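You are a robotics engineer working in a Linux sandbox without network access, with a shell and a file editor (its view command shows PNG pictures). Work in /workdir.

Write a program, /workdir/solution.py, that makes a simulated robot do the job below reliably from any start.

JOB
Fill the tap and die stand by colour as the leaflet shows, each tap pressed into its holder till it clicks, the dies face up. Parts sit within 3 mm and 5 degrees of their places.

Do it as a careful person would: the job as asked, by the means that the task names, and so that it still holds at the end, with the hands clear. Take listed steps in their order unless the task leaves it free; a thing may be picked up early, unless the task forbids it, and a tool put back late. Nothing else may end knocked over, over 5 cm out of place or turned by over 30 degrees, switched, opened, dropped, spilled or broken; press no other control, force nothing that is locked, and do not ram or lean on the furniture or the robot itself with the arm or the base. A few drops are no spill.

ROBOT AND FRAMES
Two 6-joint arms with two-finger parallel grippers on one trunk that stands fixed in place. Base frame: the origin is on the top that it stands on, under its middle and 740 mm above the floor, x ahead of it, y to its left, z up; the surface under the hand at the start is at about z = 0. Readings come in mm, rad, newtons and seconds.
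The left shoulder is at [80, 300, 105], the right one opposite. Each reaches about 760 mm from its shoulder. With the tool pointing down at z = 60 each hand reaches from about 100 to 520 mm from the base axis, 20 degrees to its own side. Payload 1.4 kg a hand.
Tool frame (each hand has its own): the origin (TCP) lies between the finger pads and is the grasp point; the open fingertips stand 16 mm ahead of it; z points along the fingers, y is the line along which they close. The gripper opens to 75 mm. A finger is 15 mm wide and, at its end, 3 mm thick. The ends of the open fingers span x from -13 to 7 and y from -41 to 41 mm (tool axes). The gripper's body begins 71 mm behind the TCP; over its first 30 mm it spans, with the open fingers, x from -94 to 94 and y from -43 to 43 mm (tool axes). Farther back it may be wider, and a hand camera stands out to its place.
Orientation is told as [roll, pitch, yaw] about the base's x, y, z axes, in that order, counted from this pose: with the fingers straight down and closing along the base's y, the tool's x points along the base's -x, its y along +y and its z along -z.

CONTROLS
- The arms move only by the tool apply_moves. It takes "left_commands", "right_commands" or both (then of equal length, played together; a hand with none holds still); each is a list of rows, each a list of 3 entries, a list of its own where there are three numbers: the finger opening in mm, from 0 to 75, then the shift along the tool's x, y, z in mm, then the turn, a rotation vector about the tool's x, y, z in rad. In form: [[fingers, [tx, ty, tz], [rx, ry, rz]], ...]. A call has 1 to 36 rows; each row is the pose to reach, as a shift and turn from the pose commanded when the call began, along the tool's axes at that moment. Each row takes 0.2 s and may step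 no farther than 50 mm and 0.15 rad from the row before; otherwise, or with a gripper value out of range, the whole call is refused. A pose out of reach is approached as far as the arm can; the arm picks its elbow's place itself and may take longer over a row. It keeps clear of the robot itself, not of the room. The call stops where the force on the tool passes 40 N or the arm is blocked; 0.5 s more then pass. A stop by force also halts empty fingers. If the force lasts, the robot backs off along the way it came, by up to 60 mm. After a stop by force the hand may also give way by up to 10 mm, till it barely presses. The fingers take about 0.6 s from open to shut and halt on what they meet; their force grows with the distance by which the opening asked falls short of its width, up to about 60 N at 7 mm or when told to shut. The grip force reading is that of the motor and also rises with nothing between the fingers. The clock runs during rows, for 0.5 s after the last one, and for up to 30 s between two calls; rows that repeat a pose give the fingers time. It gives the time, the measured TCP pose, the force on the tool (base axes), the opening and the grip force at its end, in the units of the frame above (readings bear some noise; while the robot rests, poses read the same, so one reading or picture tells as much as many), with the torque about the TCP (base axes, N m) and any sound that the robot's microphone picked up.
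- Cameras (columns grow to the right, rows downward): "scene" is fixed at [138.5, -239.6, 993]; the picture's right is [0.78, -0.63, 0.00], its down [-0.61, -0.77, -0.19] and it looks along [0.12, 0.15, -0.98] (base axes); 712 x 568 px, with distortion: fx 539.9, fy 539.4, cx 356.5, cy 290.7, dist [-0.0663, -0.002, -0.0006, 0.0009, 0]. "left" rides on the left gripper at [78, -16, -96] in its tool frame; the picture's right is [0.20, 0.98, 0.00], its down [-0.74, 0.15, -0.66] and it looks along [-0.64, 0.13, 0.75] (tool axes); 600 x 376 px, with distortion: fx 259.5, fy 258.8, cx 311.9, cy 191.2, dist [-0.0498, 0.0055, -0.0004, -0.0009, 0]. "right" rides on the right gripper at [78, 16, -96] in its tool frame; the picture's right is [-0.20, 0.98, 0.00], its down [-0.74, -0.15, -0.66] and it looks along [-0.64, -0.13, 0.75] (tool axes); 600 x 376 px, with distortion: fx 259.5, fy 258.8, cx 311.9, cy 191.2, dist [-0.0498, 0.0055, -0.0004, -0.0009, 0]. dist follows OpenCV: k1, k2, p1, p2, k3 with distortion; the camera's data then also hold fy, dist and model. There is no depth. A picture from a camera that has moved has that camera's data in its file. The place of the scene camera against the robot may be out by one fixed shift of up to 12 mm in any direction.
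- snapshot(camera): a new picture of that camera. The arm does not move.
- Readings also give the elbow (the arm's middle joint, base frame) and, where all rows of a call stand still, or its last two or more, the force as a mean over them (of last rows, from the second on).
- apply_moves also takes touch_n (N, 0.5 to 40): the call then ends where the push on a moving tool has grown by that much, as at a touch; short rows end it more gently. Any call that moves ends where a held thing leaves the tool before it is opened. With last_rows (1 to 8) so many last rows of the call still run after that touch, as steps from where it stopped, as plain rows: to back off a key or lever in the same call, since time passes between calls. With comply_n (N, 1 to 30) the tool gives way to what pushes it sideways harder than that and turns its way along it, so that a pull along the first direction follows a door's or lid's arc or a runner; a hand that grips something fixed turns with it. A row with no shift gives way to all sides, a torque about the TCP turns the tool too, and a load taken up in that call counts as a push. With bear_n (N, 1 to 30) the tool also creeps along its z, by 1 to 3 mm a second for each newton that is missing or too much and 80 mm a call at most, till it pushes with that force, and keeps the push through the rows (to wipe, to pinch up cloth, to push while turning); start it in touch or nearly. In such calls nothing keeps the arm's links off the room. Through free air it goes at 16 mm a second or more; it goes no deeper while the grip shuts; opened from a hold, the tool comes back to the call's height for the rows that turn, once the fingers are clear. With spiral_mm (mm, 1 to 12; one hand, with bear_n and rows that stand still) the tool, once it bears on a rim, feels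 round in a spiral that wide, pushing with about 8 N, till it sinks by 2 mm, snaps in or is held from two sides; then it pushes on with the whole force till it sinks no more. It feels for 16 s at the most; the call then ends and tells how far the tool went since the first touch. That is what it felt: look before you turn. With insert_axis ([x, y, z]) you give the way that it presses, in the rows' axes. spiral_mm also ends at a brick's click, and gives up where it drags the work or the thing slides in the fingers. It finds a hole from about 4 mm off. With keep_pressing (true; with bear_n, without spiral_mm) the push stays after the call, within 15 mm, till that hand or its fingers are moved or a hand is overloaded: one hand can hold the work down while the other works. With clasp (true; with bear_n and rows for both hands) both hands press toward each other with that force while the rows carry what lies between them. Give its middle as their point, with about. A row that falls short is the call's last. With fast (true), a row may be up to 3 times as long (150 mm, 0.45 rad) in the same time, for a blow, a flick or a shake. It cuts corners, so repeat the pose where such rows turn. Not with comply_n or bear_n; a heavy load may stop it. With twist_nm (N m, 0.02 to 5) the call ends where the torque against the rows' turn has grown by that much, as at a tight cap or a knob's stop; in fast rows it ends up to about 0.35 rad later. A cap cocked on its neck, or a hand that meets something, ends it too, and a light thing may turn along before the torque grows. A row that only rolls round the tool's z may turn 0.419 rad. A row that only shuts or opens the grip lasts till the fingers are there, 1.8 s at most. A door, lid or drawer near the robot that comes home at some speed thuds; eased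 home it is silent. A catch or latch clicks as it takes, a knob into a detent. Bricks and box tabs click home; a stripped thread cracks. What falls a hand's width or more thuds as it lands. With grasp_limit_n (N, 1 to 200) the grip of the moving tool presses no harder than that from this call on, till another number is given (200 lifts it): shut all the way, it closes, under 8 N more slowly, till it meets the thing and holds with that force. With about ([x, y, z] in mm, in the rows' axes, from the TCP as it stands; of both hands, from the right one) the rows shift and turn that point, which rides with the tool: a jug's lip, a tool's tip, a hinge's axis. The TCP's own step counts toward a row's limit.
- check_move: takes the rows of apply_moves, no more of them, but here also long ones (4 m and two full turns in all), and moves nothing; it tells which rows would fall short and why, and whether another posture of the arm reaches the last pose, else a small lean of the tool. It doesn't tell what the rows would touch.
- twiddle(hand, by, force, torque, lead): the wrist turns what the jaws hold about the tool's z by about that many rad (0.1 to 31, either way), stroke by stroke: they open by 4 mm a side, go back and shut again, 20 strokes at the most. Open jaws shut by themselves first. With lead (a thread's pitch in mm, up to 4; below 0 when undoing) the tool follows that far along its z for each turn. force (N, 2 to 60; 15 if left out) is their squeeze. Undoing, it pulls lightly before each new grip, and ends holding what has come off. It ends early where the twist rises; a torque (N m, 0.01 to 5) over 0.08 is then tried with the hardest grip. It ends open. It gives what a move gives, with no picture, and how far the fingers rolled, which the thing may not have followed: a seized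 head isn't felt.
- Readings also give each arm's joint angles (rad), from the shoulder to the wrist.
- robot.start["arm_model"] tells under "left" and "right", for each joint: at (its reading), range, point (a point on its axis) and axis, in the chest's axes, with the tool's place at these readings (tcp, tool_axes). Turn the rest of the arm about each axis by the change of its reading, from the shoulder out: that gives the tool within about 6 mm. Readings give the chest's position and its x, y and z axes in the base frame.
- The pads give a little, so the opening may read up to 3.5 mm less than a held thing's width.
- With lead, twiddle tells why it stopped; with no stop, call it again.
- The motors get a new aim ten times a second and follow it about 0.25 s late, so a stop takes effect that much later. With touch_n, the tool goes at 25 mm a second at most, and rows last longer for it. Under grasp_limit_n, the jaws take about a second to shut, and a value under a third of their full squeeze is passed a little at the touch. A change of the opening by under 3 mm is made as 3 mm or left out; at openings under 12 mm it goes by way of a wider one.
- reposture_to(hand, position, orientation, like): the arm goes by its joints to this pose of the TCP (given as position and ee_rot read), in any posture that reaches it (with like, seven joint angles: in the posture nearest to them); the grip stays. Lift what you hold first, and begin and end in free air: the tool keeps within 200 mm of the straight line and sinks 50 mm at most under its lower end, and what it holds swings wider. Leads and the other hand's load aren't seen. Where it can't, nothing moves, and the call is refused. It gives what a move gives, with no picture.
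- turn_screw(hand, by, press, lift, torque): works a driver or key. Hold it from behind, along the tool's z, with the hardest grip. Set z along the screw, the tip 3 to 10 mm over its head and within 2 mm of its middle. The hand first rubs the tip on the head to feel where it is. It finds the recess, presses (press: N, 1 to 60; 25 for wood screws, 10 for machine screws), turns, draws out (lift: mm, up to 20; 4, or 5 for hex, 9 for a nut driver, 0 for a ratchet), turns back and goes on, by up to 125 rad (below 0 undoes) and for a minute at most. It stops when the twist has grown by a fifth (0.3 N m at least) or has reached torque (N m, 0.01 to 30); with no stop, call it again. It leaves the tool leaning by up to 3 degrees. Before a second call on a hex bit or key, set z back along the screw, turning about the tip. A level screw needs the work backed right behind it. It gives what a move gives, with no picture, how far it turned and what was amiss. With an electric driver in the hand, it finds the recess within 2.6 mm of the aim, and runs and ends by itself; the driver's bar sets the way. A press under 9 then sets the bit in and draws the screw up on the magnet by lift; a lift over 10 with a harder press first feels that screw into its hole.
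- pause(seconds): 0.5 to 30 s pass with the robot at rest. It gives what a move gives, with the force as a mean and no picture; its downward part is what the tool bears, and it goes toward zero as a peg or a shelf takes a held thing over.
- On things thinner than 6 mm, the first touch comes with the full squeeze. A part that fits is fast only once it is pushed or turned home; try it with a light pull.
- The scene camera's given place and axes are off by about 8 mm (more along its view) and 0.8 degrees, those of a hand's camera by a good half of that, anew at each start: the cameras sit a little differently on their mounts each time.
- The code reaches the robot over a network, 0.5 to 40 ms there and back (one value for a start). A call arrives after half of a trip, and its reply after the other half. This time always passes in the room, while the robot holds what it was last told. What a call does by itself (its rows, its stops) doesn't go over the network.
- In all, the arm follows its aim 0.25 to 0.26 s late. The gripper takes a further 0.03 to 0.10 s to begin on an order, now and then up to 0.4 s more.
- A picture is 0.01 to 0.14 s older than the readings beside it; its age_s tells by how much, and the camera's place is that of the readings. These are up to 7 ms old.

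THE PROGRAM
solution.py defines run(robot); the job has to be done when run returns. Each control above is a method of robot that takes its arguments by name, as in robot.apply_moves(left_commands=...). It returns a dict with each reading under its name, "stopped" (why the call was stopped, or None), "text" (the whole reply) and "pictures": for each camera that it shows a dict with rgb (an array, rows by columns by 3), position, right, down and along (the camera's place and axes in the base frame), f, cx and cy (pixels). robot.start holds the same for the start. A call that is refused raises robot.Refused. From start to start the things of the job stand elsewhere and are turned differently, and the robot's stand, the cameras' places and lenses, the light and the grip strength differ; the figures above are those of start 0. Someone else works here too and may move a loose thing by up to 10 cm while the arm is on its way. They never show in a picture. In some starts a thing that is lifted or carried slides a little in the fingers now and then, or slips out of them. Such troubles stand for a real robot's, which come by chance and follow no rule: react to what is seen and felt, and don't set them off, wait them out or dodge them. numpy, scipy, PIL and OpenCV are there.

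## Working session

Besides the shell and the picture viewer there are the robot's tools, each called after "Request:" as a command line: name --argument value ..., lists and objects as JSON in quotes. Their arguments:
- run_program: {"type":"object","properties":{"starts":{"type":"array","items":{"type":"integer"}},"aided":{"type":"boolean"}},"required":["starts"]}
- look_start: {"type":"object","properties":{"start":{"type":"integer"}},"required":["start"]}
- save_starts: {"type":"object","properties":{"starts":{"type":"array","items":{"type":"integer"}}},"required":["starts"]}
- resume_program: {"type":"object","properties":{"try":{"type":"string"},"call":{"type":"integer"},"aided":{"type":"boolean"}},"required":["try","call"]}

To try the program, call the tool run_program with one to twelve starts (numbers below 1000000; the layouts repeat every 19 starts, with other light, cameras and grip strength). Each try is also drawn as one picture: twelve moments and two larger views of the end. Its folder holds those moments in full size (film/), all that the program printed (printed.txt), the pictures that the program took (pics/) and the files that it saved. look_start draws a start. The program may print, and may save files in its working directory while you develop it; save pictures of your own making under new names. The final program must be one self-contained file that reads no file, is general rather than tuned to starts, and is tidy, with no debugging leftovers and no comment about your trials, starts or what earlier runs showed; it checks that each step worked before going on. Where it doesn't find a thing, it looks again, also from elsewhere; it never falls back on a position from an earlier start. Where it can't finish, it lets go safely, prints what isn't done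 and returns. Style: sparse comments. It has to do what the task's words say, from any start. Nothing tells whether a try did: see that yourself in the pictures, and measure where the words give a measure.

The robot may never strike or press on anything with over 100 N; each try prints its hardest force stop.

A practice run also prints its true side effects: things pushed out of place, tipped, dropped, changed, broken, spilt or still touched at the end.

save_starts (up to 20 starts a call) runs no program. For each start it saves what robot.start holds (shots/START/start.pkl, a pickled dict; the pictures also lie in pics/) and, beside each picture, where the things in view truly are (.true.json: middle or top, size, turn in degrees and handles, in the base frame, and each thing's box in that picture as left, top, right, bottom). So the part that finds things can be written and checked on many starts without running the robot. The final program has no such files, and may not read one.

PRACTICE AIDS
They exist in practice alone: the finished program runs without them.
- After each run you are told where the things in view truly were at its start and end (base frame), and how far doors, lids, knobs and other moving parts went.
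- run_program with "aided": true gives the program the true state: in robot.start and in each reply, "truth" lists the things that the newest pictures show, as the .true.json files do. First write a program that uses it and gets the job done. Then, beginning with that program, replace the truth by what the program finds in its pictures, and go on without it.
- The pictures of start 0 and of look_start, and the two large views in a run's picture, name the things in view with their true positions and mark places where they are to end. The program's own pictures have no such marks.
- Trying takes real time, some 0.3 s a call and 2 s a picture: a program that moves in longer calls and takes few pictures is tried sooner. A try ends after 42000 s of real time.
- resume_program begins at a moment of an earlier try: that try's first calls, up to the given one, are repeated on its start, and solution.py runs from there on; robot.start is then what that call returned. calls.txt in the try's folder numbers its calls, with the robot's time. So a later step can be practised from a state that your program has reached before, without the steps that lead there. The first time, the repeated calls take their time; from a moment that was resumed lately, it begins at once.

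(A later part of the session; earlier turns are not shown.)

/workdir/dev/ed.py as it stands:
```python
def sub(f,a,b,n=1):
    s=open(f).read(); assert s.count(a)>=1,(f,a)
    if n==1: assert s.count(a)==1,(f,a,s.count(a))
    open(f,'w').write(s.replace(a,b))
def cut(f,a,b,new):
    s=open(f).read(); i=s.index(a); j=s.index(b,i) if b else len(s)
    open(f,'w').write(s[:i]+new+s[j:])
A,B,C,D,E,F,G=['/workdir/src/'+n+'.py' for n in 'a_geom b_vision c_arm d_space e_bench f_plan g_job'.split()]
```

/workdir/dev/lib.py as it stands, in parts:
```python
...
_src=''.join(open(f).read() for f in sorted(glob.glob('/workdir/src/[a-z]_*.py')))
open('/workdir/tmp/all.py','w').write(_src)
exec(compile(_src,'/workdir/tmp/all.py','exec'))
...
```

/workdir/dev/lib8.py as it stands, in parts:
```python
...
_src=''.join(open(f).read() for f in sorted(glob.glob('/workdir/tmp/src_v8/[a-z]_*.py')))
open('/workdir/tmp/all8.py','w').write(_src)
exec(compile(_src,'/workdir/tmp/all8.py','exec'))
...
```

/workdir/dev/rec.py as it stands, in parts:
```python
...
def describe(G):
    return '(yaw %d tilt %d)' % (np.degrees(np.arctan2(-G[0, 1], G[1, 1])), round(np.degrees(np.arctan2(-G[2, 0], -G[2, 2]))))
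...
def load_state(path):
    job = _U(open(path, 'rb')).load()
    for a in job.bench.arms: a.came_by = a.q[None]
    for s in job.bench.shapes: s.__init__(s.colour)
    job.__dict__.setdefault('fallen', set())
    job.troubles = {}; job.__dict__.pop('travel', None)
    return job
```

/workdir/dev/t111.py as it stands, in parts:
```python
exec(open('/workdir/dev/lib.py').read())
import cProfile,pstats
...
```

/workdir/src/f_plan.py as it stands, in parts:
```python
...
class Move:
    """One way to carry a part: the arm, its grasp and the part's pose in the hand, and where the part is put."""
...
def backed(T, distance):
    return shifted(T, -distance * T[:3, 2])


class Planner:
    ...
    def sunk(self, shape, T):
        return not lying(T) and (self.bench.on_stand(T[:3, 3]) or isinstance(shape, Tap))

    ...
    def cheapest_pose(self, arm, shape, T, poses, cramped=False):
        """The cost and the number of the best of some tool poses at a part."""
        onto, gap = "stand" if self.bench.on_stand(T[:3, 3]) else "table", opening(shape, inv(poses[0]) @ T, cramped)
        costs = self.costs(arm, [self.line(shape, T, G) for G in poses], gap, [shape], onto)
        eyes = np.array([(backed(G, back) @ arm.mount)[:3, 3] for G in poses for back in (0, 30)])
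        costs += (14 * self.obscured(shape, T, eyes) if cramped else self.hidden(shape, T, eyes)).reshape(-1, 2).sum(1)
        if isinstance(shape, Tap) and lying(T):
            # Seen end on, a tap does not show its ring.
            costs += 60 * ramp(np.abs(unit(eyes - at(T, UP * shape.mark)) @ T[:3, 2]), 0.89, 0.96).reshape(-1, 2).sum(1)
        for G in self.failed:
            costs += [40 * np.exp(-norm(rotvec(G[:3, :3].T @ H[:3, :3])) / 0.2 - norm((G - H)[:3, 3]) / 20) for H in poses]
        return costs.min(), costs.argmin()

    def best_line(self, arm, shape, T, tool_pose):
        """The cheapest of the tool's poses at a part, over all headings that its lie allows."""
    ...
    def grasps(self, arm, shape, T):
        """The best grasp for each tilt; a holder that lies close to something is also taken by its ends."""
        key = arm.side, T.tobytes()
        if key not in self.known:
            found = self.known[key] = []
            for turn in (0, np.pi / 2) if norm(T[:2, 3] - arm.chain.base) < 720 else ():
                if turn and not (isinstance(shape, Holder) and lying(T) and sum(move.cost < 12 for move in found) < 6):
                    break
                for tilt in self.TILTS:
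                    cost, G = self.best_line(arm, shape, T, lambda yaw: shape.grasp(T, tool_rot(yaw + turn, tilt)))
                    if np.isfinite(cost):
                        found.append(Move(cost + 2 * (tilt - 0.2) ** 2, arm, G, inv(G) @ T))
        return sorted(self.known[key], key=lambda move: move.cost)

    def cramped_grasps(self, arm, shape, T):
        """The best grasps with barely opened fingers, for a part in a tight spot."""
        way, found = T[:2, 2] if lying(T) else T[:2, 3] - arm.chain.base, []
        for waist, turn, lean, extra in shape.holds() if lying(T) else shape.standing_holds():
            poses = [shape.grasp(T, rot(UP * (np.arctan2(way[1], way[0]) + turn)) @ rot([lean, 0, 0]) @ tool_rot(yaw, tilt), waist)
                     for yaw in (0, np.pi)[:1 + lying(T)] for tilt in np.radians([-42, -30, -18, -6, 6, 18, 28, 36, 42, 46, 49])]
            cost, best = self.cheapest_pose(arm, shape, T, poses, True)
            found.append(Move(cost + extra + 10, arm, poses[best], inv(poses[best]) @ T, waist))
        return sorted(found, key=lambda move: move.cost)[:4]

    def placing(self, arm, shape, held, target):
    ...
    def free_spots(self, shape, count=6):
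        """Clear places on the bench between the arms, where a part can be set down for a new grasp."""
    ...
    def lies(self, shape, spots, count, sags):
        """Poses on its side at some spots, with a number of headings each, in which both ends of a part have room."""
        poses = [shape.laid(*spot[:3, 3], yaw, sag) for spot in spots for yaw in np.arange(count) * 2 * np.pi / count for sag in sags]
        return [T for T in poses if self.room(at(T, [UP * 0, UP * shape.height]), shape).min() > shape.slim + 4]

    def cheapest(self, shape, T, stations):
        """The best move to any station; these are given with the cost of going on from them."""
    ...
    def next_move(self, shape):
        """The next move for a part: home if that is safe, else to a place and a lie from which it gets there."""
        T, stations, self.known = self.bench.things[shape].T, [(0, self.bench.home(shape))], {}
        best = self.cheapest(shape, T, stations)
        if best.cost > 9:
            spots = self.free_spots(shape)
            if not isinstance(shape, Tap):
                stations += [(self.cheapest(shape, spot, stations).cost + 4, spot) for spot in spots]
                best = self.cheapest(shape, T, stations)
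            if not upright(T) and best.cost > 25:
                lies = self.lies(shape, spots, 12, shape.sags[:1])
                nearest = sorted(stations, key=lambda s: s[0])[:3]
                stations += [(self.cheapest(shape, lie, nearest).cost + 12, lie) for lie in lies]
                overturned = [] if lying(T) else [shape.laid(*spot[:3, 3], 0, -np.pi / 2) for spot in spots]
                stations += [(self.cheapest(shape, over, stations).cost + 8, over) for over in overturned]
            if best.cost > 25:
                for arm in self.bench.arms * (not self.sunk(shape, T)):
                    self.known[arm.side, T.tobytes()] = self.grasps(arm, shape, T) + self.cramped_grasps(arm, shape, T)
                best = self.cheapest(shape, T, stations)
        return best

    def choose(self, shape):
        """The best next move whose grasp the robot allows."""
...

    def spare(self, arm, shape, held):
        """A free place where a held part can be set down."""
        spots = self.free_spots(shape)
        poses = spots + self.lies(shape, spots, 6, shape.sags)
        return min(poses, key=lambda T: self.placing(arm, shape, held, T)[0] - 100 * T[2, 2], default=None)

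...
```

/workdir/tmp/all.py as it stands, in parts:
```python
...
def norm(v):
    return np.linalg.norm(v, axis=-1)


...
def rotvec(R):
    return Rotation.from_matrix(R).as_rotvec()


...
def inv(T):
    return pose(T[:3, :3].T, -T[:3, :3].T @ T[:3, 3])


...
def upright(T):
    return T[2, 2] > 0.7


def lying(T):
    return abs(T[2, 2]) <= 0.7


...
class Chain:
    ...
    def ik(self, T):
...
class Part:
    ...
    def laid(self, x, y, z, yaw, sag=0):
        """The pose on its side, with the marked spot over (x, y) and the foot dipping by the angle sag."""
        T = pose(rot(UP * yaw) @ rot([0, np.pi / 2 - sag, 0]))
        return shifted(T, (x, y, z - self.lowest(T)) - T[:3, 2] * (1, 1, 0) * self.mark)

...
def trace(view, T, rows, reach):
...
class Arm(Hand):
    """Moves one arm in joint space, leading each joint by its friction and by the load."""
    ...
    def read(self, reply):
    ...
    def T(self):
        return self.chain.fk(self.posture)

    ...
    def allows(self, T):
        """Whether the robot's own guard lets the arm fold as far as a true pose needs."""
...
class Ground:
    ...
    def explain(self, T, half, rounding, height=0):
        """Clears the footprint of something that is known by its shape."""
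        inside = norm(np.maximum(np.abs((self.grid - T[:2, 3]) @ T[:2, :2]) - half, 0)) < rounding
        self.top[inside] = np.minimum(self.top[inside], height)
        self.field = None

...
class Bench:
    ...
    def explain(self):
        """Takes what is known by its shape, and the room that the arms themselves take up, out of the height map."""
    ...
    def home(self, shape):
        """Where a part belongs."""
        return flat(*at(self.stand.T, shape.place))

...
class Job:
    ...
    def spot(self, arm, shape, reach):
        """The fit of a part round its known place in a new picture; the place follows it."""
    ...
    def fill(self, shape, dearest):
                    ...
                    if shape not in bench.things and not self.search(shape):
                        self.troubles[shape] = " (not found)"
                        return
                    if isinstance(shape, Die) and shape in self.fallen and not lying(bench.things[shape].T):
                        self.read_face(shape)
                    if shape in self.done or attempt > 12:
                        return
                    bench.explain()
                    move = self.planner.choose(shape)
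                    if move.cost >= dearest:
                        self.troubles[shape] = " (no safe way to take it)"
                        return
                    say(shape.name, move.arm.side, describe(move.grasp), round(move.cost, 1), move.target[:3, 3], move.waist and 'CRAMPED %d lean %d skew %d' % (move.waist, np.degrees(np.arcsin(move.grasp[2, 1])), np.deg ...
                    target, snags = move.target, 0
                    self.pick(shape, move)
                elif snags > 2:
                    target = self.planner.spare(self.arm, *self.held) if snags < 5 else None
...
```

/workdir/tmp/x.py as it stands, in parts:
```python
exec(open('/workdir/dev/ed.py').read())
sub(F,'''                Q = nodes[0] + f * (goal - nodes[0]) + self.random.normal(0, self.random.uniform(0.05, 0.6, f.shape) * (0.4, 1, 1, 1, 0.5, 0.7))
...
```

```bash
cd /workdir && export OMP_NUM_THREADS=1 OPENBLAS_NUM_THREADS=1 && cp -r src tmp/src_v14a && cat dev/ed.py && cat > /tmp/e1.py <<'E'
exec(open('/workdir/dev/ed.py').read())
sub(F,'''        for G in self.failed:
            costs += [40 * np.exp(-norm(rotvec(G[:3, :3].T @ H[:3, :3])) / 0.2 - norm((G - H)[:3, 3]) / 20) for H in poses]
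''','''        for G in self.failed:
            D = inv(G) @ poses
            turns = np.arccos(np.clip(np.trace(D, axis1=1, axis2=2) / 2 - 1, -1, 1))
            costs += 40 * np.exp(-turns / 0.2 - norm(D[:, :3, 3]) / 20)
''')
sub(F,'''        """The best grasps with barely opened fingers, for a part in a tight spot."""''','''        """Grasps with barely opened fingers, for a part in a tight spot."""''')
sub(F,'''            found.append(Move(cost + extra + 10, arm, poses[best], inv(poses[best]) @ T, waist))
        return sorted(found, key=lambda move: move.cost)[:4]
''','''            if np.isfinite(cost):
                found.append(Move(cost + extra + 10, arm, poses[best], inv(poses[best]) @ T, waist))
        return sorted(found, key=lambda move: move.cost)

    def allowed(self, move):
        return all(move.arm.allows(backed(move.grasp, back)) for back in (-7, self.APPROACH))
''')
cut(F,'''        T, stations, self.known = self.bench.things[shape].T''','''    def spare(''','''        T, stations, self.known = self.bench.things[shape].T, [(0, self.bench.home(shape))], {}
        for arm in self.bench.arms:
            self.known[arm.side, T.tobytes()] = list(filter(self.allowed, self.grasps(arm, shape, T)))
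        best = self.cheapest(shape, T, stations)
        spots = self.free_spots(shape) if best.cost > 9 else []
        if spots and not isinstance(shape, Tap):
            stations += [(self.cheapest(shape, spot, stations).cost + 4, spot) for spot in spots]
            best = self.cheapest(shape, T, stations)
        if best.cost <= 25:
            return best
        for arm in self.bench.arms * (not self.sunk(shape, T)):
            self.known[arm.side, T.tobytes()] += itertools.islice(filter(self.allowed, self.cramped_grasps(arm, shape, T)), 4)
        if not upright(T) and any(self.grasps(arm, shape, T) for arm in self.bench.arms):
            nearest = sorted(stations, key=lambda s: s[0])[:3]
            stations += [(self.cheapest(shape, lie, nearest).cost + 12, lie) for lie in self.lies(shape, spots, 12, shape.sags[:1])]
            overturned = [] if lying(T) else [shape.laid(*spot[:3, 3], 0, -np.pi / 2) for spot in spots]
            stations += [(self.cheapest(shape, over, stations).cost + 8, over) for over in overturned]
        return self.cheapest(shape, T, stations)

''')
sub(G,'self.planner.choose(shape)','self.planner.next_move(shape)')
E
python3 /tmp/e1.py && sed -n '/def next_move/,/def vantages/p' src/f_plan.py; grep -n "choose" -r src dev/*.py | head; cat dev/e16.py; cat tmp/cfg.py; cat dev/e10.py
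```

```text
def sub(f,a,b,n=1):
    s=open(f).read(); assert s.count(a)>=1,(f,a)
    if n==1: assert s.count(a)==1,(f,a,s.count(a))
    open(f,'w').write(s.replace(a,b))
def cut(f,a,b,new):
    s=open(f).read(); i=s.index(a); j=s.index(b,i) if b else len(s)
    open(f,'w').write(s[:i]+new+s[j:])
A,B,C,D,E,F,G=['/workdir/src/'+n+'.py' for n in 'a_geom b_vision c_arm d_space e_bench f_plan g_job'.split()]
    def next_move(self, shape):
        """The next move for a part: home if that is safe, else to a place and a lie from which it gets there."""
        T, stations, self.known = self.bench.things[shape].T, [(0, self.bench.home(shape))], {}
        for arm in self.bench.arms:
            self.known[arm.side, T.tobytes()] = list(filter(self.allowed, self.grasps(arm, shape, T)))
        best = self.cheapest(shape, T, stations)
        spots = self.free_spots(shape) if best.cost > 9 else []
        if spots and not isinstance(shape, Tap):
            stations += [(self.cheapest(shape, spot, stations).cost + 4, spot) for spot in spots]
            best = self.cheapest(shape, T, stations)
        if best.cost <= 25:
            return best
        for arm in self.bench.arms * (not self.sunk(shape, T)):
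            self.known[arm.side, T.tobytes()] += itertools.islice(filter(self.allowed, self.cramped_grasps(arm, shape, T)), 4)
        if not upright(T) and any(self.grasps(arm, shape, T) for arm in self.bench.arms):
            nearest = sorted(stations, key=lambda s: s[0])[:3]
            stations += [(self.cheapest(shape, lie, nearest).cost + 12, lie) for lie in self.lies(shape, spots, 12, shape.sags[:1])]
            overturned = [] if lying(T) else [shape.laid(*spot[:3, 3], 0, -np.pi / 2) for spot in spots]
            stations += [(self.cheapest(shape, over, stations).cost + 8, over) for over in overturned]
        return self.cheapest(shape, T, stations)

    def spare(self, arm, shape, held):
        """A free place where a held part can be set down."""
        spots = self.free_spots(shape)
        poses = spots + self.lies(shape, spots, 6, shape.sags)
        return min(poses, key=lambda T: self.placing(arm, shape, held, T)[0] - 100 * T[2, 2], default=None)

    def vantages(self, arm, point, slopes, distances, turns=(0, 20, -20, 45, -45)):
dev/e12.py:9:            move = job.planner.choose(s); say(s.name, move.arm.side, describe(move.grasp), move.cost); arm = move.arm
dev/e20.py:57:            b.explain(); save_state(job); move = job.planner.choose(s)
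dev/e20.py:63:            if job.planner.choose(s).arm and norm((true_now(s) - at(b.things[s].T, UP * s.height / 2))[:2]) > 8: b.forget(s)
dev/e21.py:9:        move = job.planner.choose(s) if s in job.bench.things else None
dev/t20.py:7:        t=time.time(); m=p.choose(s)
dev/t57.py:4:s=b.shapes[3]; b.explain(); m=p.choose(s); arm=m.arm; print(describe(m.grasp),m.cost,m.target[:3,3],arm.side, arm.posture, job.other(arm).T[:3,3])
dev/t57.py:10:p.failed.append(m.grasp); m=p.choose(s); print(describe(m.grasp),m.cost,m.target[:3,3])
dev/t58.py:9:    s=todo[0]; m=p.choose(s)


class Dropper(Recorder):
    """Practice only: opens the fingers once in the first carry of chosen parts."""
    def apply_moves(s, **kw):
        job = s.job; key = list(kw)[0]; rows = kw[key]; call = Recorder.__getattr__(s, 'apply_moves')
        if job.held and job.held[0].name in s.todo and s.carrying and key.startswith(job.arm.side) and len(rows) > 4:
            s.todo.remove(job.held[0].name); k = int(s.random.integers(2, len(rows)))
            rows = [[min(job.arm.gap + 10, 75) if i >= k else r[0], r[1], r[2]] for i, r in enumerate(rows[:k + 2])]
            rows += [rows[-1]] * 3
            try: r = call(**{key: rows[:36]})
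            except s.Refused: return call(**kw)
            r = dict(call(**{key: [[0, [0, 0, 0], [0, 0, 0]]] * 3})); r['stopped'] = 'test drop'
            say('DROP', job.held[0].name, k, len(kw[key]))
            return r
        return call(**kw)


def run(robot):
    global REC
    REC = Dropper(robot); REC.carrying = False
    REC.random = np.random.default_rng(int(abs(robot.start['left_position'][0]) * 1000 + abs(robot.start['right_position'][1]) * 10) + SEED)
    REC.todo = [c + ' ' + k for k, n in KINDS.items() for c in REC.random.choice(COLOURS, n, replace=False)]
    try:
        job = REC.job = Job(REC); travel = job.travel
        def watched(arm, T):
            REC.carrying = True
            try: travel(arm, T)
            finally: REC.carrying = False
        job.travel = watched
        with contextlib.suppress(Snag): job.work()
        job.finish()
    except Exception: say(traceback.format_exc()); print(traceback.format_exc()[-400:])
    finish()

SEED = 14; KINDS = {'die': 1, 'holder': 1, 'tap': 1}


_run = run
def run(robot):
    global REC
    REC = Recorder(robot)
    try: _run(REC)
    except Exception: say(traceback.format_exc()); print(traceback.format_exc()[-400:])
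    finish()
```

```bash
cd /workdir && export OMP_NUM_THREADS=1 OPENBLAS_NUM_THREADS=1 && cat > dev/t112.py <<'E'
import sys
src=open('/workdir/dev/lib.py').read()
if sys.argv[1]=='old': src=src.replace('/workdir/src/','/workdir/tmp/src_v14a/').replace('tmp/all.py','tmp/all8.py')
exec(src)
def allows(self,T):
    q=self.chain.ik(T); return q is not None and q[2]<2.3
Arm.allows=allows
out=[]
for f in sorted(glob.glob('/workdir/runs/060_start70[0-5]/state_*.pkl')):
    job=load_state(f); b=job.bench; pl=job.planner
    todo=[s for s in b.shapes if s not in job.done and s in b.things]
    if not todo: continue
    s=todo[0]; b.explain()
    t=time.time(); m=pl.next_move(s)
    out.append('%s %s %.0fs %.1f %s'%(f[18:],s.name,time.time()-t,m.cost,m.arm and (m.arm.side,describe(m.grasp),m.target[:3,3].round(),m.waist)))
open('/workdir/tmp/o_%s.txt'%sys.argv[1],'w').write('\n'.join(out)+'\n')
E
(python3 dev/t112.py old & python3 dev/t112.py new; wait); wc -l tmp/o_old.txt tmp/o_new.txt; diff <(sed 's/ [0-9]*s / /' tmp/o_old.txt) <(sed 's/ [0-9]*s / /' tmp/o_new.txt) | head -30; grep -v " [0-2]s " tmp/o_new.txt | head -20
```

```text
Still running in the background as job /tmp/bash_jobs.1000/f0bade1103f0 (pid 3418).
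```

```bash
cd /workdir; cat /tmp/bash_jobs.1000/f0bade1103f0/rc /tmp/bash_jobs.1000/f0bade1103f0/stdout /tmp/bash_jobs.1000/f0bade1103f0/stderr 2>&1 | cut -c1-200 | head -70; ps aux | grep t112 | head; ls runs/060_start70*/state_*.pkl | wc -l
```

```text
0
   85 tmp/o_old.txt
   85 tmp/o_new.txt
  170 total
4c4
< start700/state_266.pkl yellow holder 2.5 ('right', '(yaw -54 tilt 10)', array([ 392., -102.,    6.]), None)
---
> start700/state_266.pkl yellow holder 5.9 ('right', '(yaw -30 tilt -10)', array([ 392., -102.,    6.]), None)
14c14
< start700/state_622.pkl blue tap 75.7 ('right', '(yaw 18 tilt -10)', array([164., -50.,   9.]), None)
---
> start700/state_622.pkl blue tap 79.4 ('right', '(yaw 18 tilt -6)', array([164., -50.,   9.]), np.float64(45.625))
21c21
< start701/state_295.pkl green holder 2.4 ('right', '(yaw -15 tilt 0)', array([ 399., -232.,    6.]), None)
---
> start701/state_295.pkl green holder 15.9 ('left', '(yaw -59 tilt 48)', array([225.,  90.,   0.]), None)
28,29c28,29
< start701/state_548.pkl green tap 95.7 ('right', '(yaw 119 tilt 6)', array([85., 90.,  7.]), np.float64(67.625))
< start701/state_589.pkl green tap 95.7 ('right', '(yaw 119 tilt 6)', array([85., 90.,  7.]), np.float64(67.625))
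---
> start701/state_548.pkl green tap 108.8 ('left', '(yaw -60 tilt 6)', array([85., 90.,  7.]), np.float64(55.5))
> start701/state_589.pkl green tap 108.7 ('left', '(yaw -60 tilt 6)', array([85., 90.,  7.]), np.float64(55.5))
47c47
< start703/state_117.pkl red die 6.0 ('left', '(yaw -29 tilt 20)', array([ 343., -117.,   22.]), None)
---
> start703/state_117.pkl red die 8.7 ('right', '(yaw 69 tilt 27)', array([ 343., -117.,   22.]), None)
52c52
< start703/state_270.pkl green holder 2.8 ('right', '(yaw 2 tilt 0)', array([ 403., -185.,    6.]), None)
---
> start703/state_270.pkl green holder 7.4 ('left', '(yaw -77 tilt 44)', array([ 195., -120.,    0.]), None)
64c64
< start704/state_314.pkl yellow holder 2.8 ('right', '(yaw -13 tilt 10)', array([362., -54.,   6.]), None)
---
> start704/state_314.pkl yellow holder 3.5 ('right', '(yaw -13 tilt 0)', array([362., -54.,   6.]), None)
start700/state_138.pkl green die 30s 70.9 ('right', '(yaw -3 tilt 20)', array([120., -60.,  18.]), None)
start700/state_162.pkl green die 31s 119.5 ('right', '(yaw 20 tilt 27)', array([150.,  90.,  18.]), None)
start700/state_322.pkl red holder 24s 34.6 ('right', '(yaw -65 tilt 27)', array([225.,  75.,  19.]), None)
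start700/state_354.pkl red holder 22s 32.3 ('right', '(yaw 24 tilt 20)', array([ 210., -131.,   19.]), None)
start700/state_390.pkl red holder 22s 32.7 ('right', '(yaw 24 tilt 20)', array([195.,  75.,  19.]), None)
start700/state_622.pkl blue tap 5s 79.4 ('right', '(yaw 18 tilt -6)', array([164., -50.,   9.]), np.float64(45.625))
start700/state_81.pkl red die 5s 9.8 ('right', '(yaw -48 tilt 0)', array([ 332., -166.,   22.]), None)
start701/state_112.pkl yellow die 6s 31.5 ('left', '(yaw -19 tilt 46)', array([195.,  90.,   0.]), 5.5)
start701/state_156.pkl yellow die 7s 31.0 ('left', '(yaw -19 tilt 46)', array([195.,  90.,   0.]), 5.5)
start701/state_214.pkl red die 5s 14.4 ('right', '(yaw 72 tilt 10)', array([ 339., -165.,   22.]), None)
start701/state_295.pkl green holder 5s 15.9 ('left', '(yaw -59 tilt 48)', array([225.,  90.,   0.]), None)
start701/state_330.pkl blue holder 3s 10.2 ('right', '(yaw -90 tilt 36)', array([165.,  90.,   0.]), None)
start701/state_350.pkl blue holder 21s 35.1 ('right', '(yaw 67 tilt 20)', array([195., -90.,  19.]), None)
start701/state_42.pkl yellow die 6s 35.3 ('left', '(yaw -42 tilt 48)', array([ 135., -105.,    0.]), None)
start701/state_548.pkl green tap 9s 108.8 ('left', '(yaw -60 tilt 6)', array([85., 90.,  7.]), np.float64(55.5))
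start701/state_589.pkl green tap 9s 108.7 ('left', '(yaw -60 tilt 6)', array([85., 90.,  7.]), np.float64(55.5))
start701/state_71.pkl yellow die 6s 33.6 ('left', '(yaw -40 tilt 46)', array([ 135., -105.,    0.]), 5.5)
start702/state_133.pkl green die 5s 11.1 ('left', '(yaw -101 tilt 32)', array([135., -75.,   0.]), None)
start702/state_204.pkl blue die 15s 29.1 ('right', '(yaw 62 tilt 20)', array([135., -86.,  28.]), None)
start702/state_408.pkl red holder 34s 82.9 ('right', '(yaw -106 tilt -42)', array([195.,  64.,  19.]), None)
agent     3578  0.0  0.0   4320  2672 ?        S    21:52   0:00 grep t112
85
```

```bash
cd /workdir && export OMP_NUM_THREADS=1 OPENBLAS_NUM_THREADS=1 && grep start705/state_3 tmp/o_old.txt tmp/o_new.txt; cat > dev/t113.py <<'E'
exec(open('/workdir/dev/lib.py').read())
n=[0]
def allows(self,T):
    q=self.chain.ik(T); n[0]+= q is not None and q[2]>=2.15; return q is not None
Arm.allows=allows
for f in 'start700/state_266 start700/state_622 start701/state_295 start701/state_548 start703/state_117 start703/state_270 start704/state_314'.split():
    job=load_state('/workdir/runs/060_'+f+'.pkl'); b=job.bench; pl=job.planner
    s=[s for s in b.shapes if s not in job.done and s in b.things][0]; b.explain(); n[0]=0
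    t=time.time(); m=pl.next_move(s)
    print('%s %s %.0fs %.1f %s'%(f,s.name,time.time()-t,m.cost,m.arm and (m.arm.side,describe(m.grasp),m.target[:3,3].round(),m.waist)),'checks',n[0])
E
python3 dev/t113.py; cat dev/final.py
```

```text
tmp/o_old.txt:start705/state_336.pkl green holder 76s 255.6 ('right', '(yaw -31 tilt -42)', array([180.,   4.,  19.]), 30.0)
tmp/o_old.txt:start705/state_361.pkl green holder 84s 256.2 ('right', '(yaw -31 tilt -42)', array([195., -26.,  19.]), 30.0)
tmp/o_new.txt:start705/state_336.pkl green holder 10s inf None
tmp/o_new.txt:start705/state_361.pkl green holder 10s inf None
start700/state_266 yellow holder 1s 2.5 ('right', '(yaw -54 tilt 10)', array([ 392., -102.,    6.]), None) checks 27
start700/state_622 blue tap 5s 75.7 ('right', '(yaw 18 tilt -10)', array([164., -50.,   9.]), None) checks 8
start701/state_295 green holder 1s 2.4 ('right', '(yaw -15 tilt 0)', array([ 399., -232.,    6.]), None) checks 25
start701/state_548 green tap 9s 95.7 ('right', '(yaw 119 tilt 6)', array([85., 90.,  7.]), np.float64(67.625)) checks 8
start703/state_117 red die 1s 6.0 ('left', '(yaw -29 tilt 20)', array([ 343., -117.,   22.]), None) checks 20
start703/state_270 green holder 1s 2.8 ('right', '(yaw 2 tilt 0)', array([ 403., -185.,    6.]), None) checks 19
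start704/state_314 yellow holder 1s 2.8 ('right', '(yaw -13 tilt 10)', array([362., -54.,   6.]), None) checks 18
import glob,ast,re,builtins,collections
src=''.join(open(f).read() for f in sorted(glob.glob('/workdir/src/[a-z]_*.py')))
out=''.join(l for l in src.splitlines(True) if not l.rstrip().endswith('#D'))
tree=ast.parse(out)
defined=set(dir(builtins))
for n in ast.walk(tree):
    if isinstance(n,(ast.FunctionDef,ast.ClassDef)): defined.add(n.name)
    if isinstance(n,ast.Name) and isinstance(n.ctx,ast.Store): defined.add(n.id)
    if isinstance(n,ast.arg): defined.add(n.arg)
    if isinstance(n,ast.alias): defined.add(n.asname or n.name)
    if isinstance(n,ast.ExceptHandler) and n.name: defined.add(n.name)
loads=collections.Counter(n.id for n in ast.walk(tree) if isinstance(n,ast.Name) and isinstance(n.ctx,ast.Load))
attrs=collections.Counter(n.attr for n in ast.walk(tree) if isinstance(n,ast.Attribute) and isinstance(n.ctx,ast.Load))
print('undefined',set(loads)-defined)
print('unused defs',[n.name for n in ast.walk(tree) if isinstance(n,(ast.FunctionDef,ast.ClassDef)) and not loads[n.name]+attrs[n.name] and n.name[:2]!='__'])
print('unused imports',[n.asname or n.name for n in ast.walk(tree) if isinstance(n,ast.alias) and not loads[n.asname or n.name]])
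print('unused attrs',{n.attr for n in ast.walk(tree) if isinstance(n,ast.Attribute) and isinstance(n.ctx,ast.Store) and not attrs[n.attr]})
for c in [tree]+[n for n in ast.walk(tree) if isinstance(n,ast.ClassDef)]:
    for s in c.body:
        if isinstance(s,ast.Assign):
            for n in ast.walk(s):
                if isinstance(n,ast.Name) and isinstance(n.ctx,ast.Store) and not loads[n.id]+attrs[n.id]: print('unused const',n.id)
for f in ast.walk(tree):
    if isinstance(f,ast.FunctionDef):
        st={n.id for n in ast.walk(f) if isinstance(n,ast.Name) and isinstance(n.ctx,ast.Store)}|{a.arg for a in f.args.args}|{n.name for n in ast.walk(f) if isinstance(n,ast.ExceptHandler) and n.name}
        ld={n.id for n in ast.walk(f) if isinstance(n,ast.Name) and isinstance(n.ctx,ast.Load)}
        u=st-ld-{'_','self'}
        if u: print('unused local',f.name,u)
print('lines',out.count('\n'),'longest',sorted(map(len,out.split('\n')))[-12:], 'over 140:',sum(len(l)>140 for l in out.split('\n')))
open('/workdir/tmp/final.py','w').write(out)
```

```bash
cd /workdir && python3 dev/final.py && cp tmp/final.py solution.py && cp tmp/final.py tmp/final_v14.py && rm -rf tmp/src_v14 && cp -r src tmp/src_v14 && grep -n "say(\|show(\|truth\|#D\|open(" solution.py | head
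```

```text
undefined set()
unused defs []
unused imports []
unused attrs set()
unused const RED
unused const BLUE
unused local likeness {'T', 'view'}
unused local bite {'T', 'tilt'}
unused local bite {'tilt'}
unused local outline {'eye'}
lines 2351 longest [131, 131, 131, 131, 131, 131, 132, 132, 133, 134, 135, 136] over 140: 0
```

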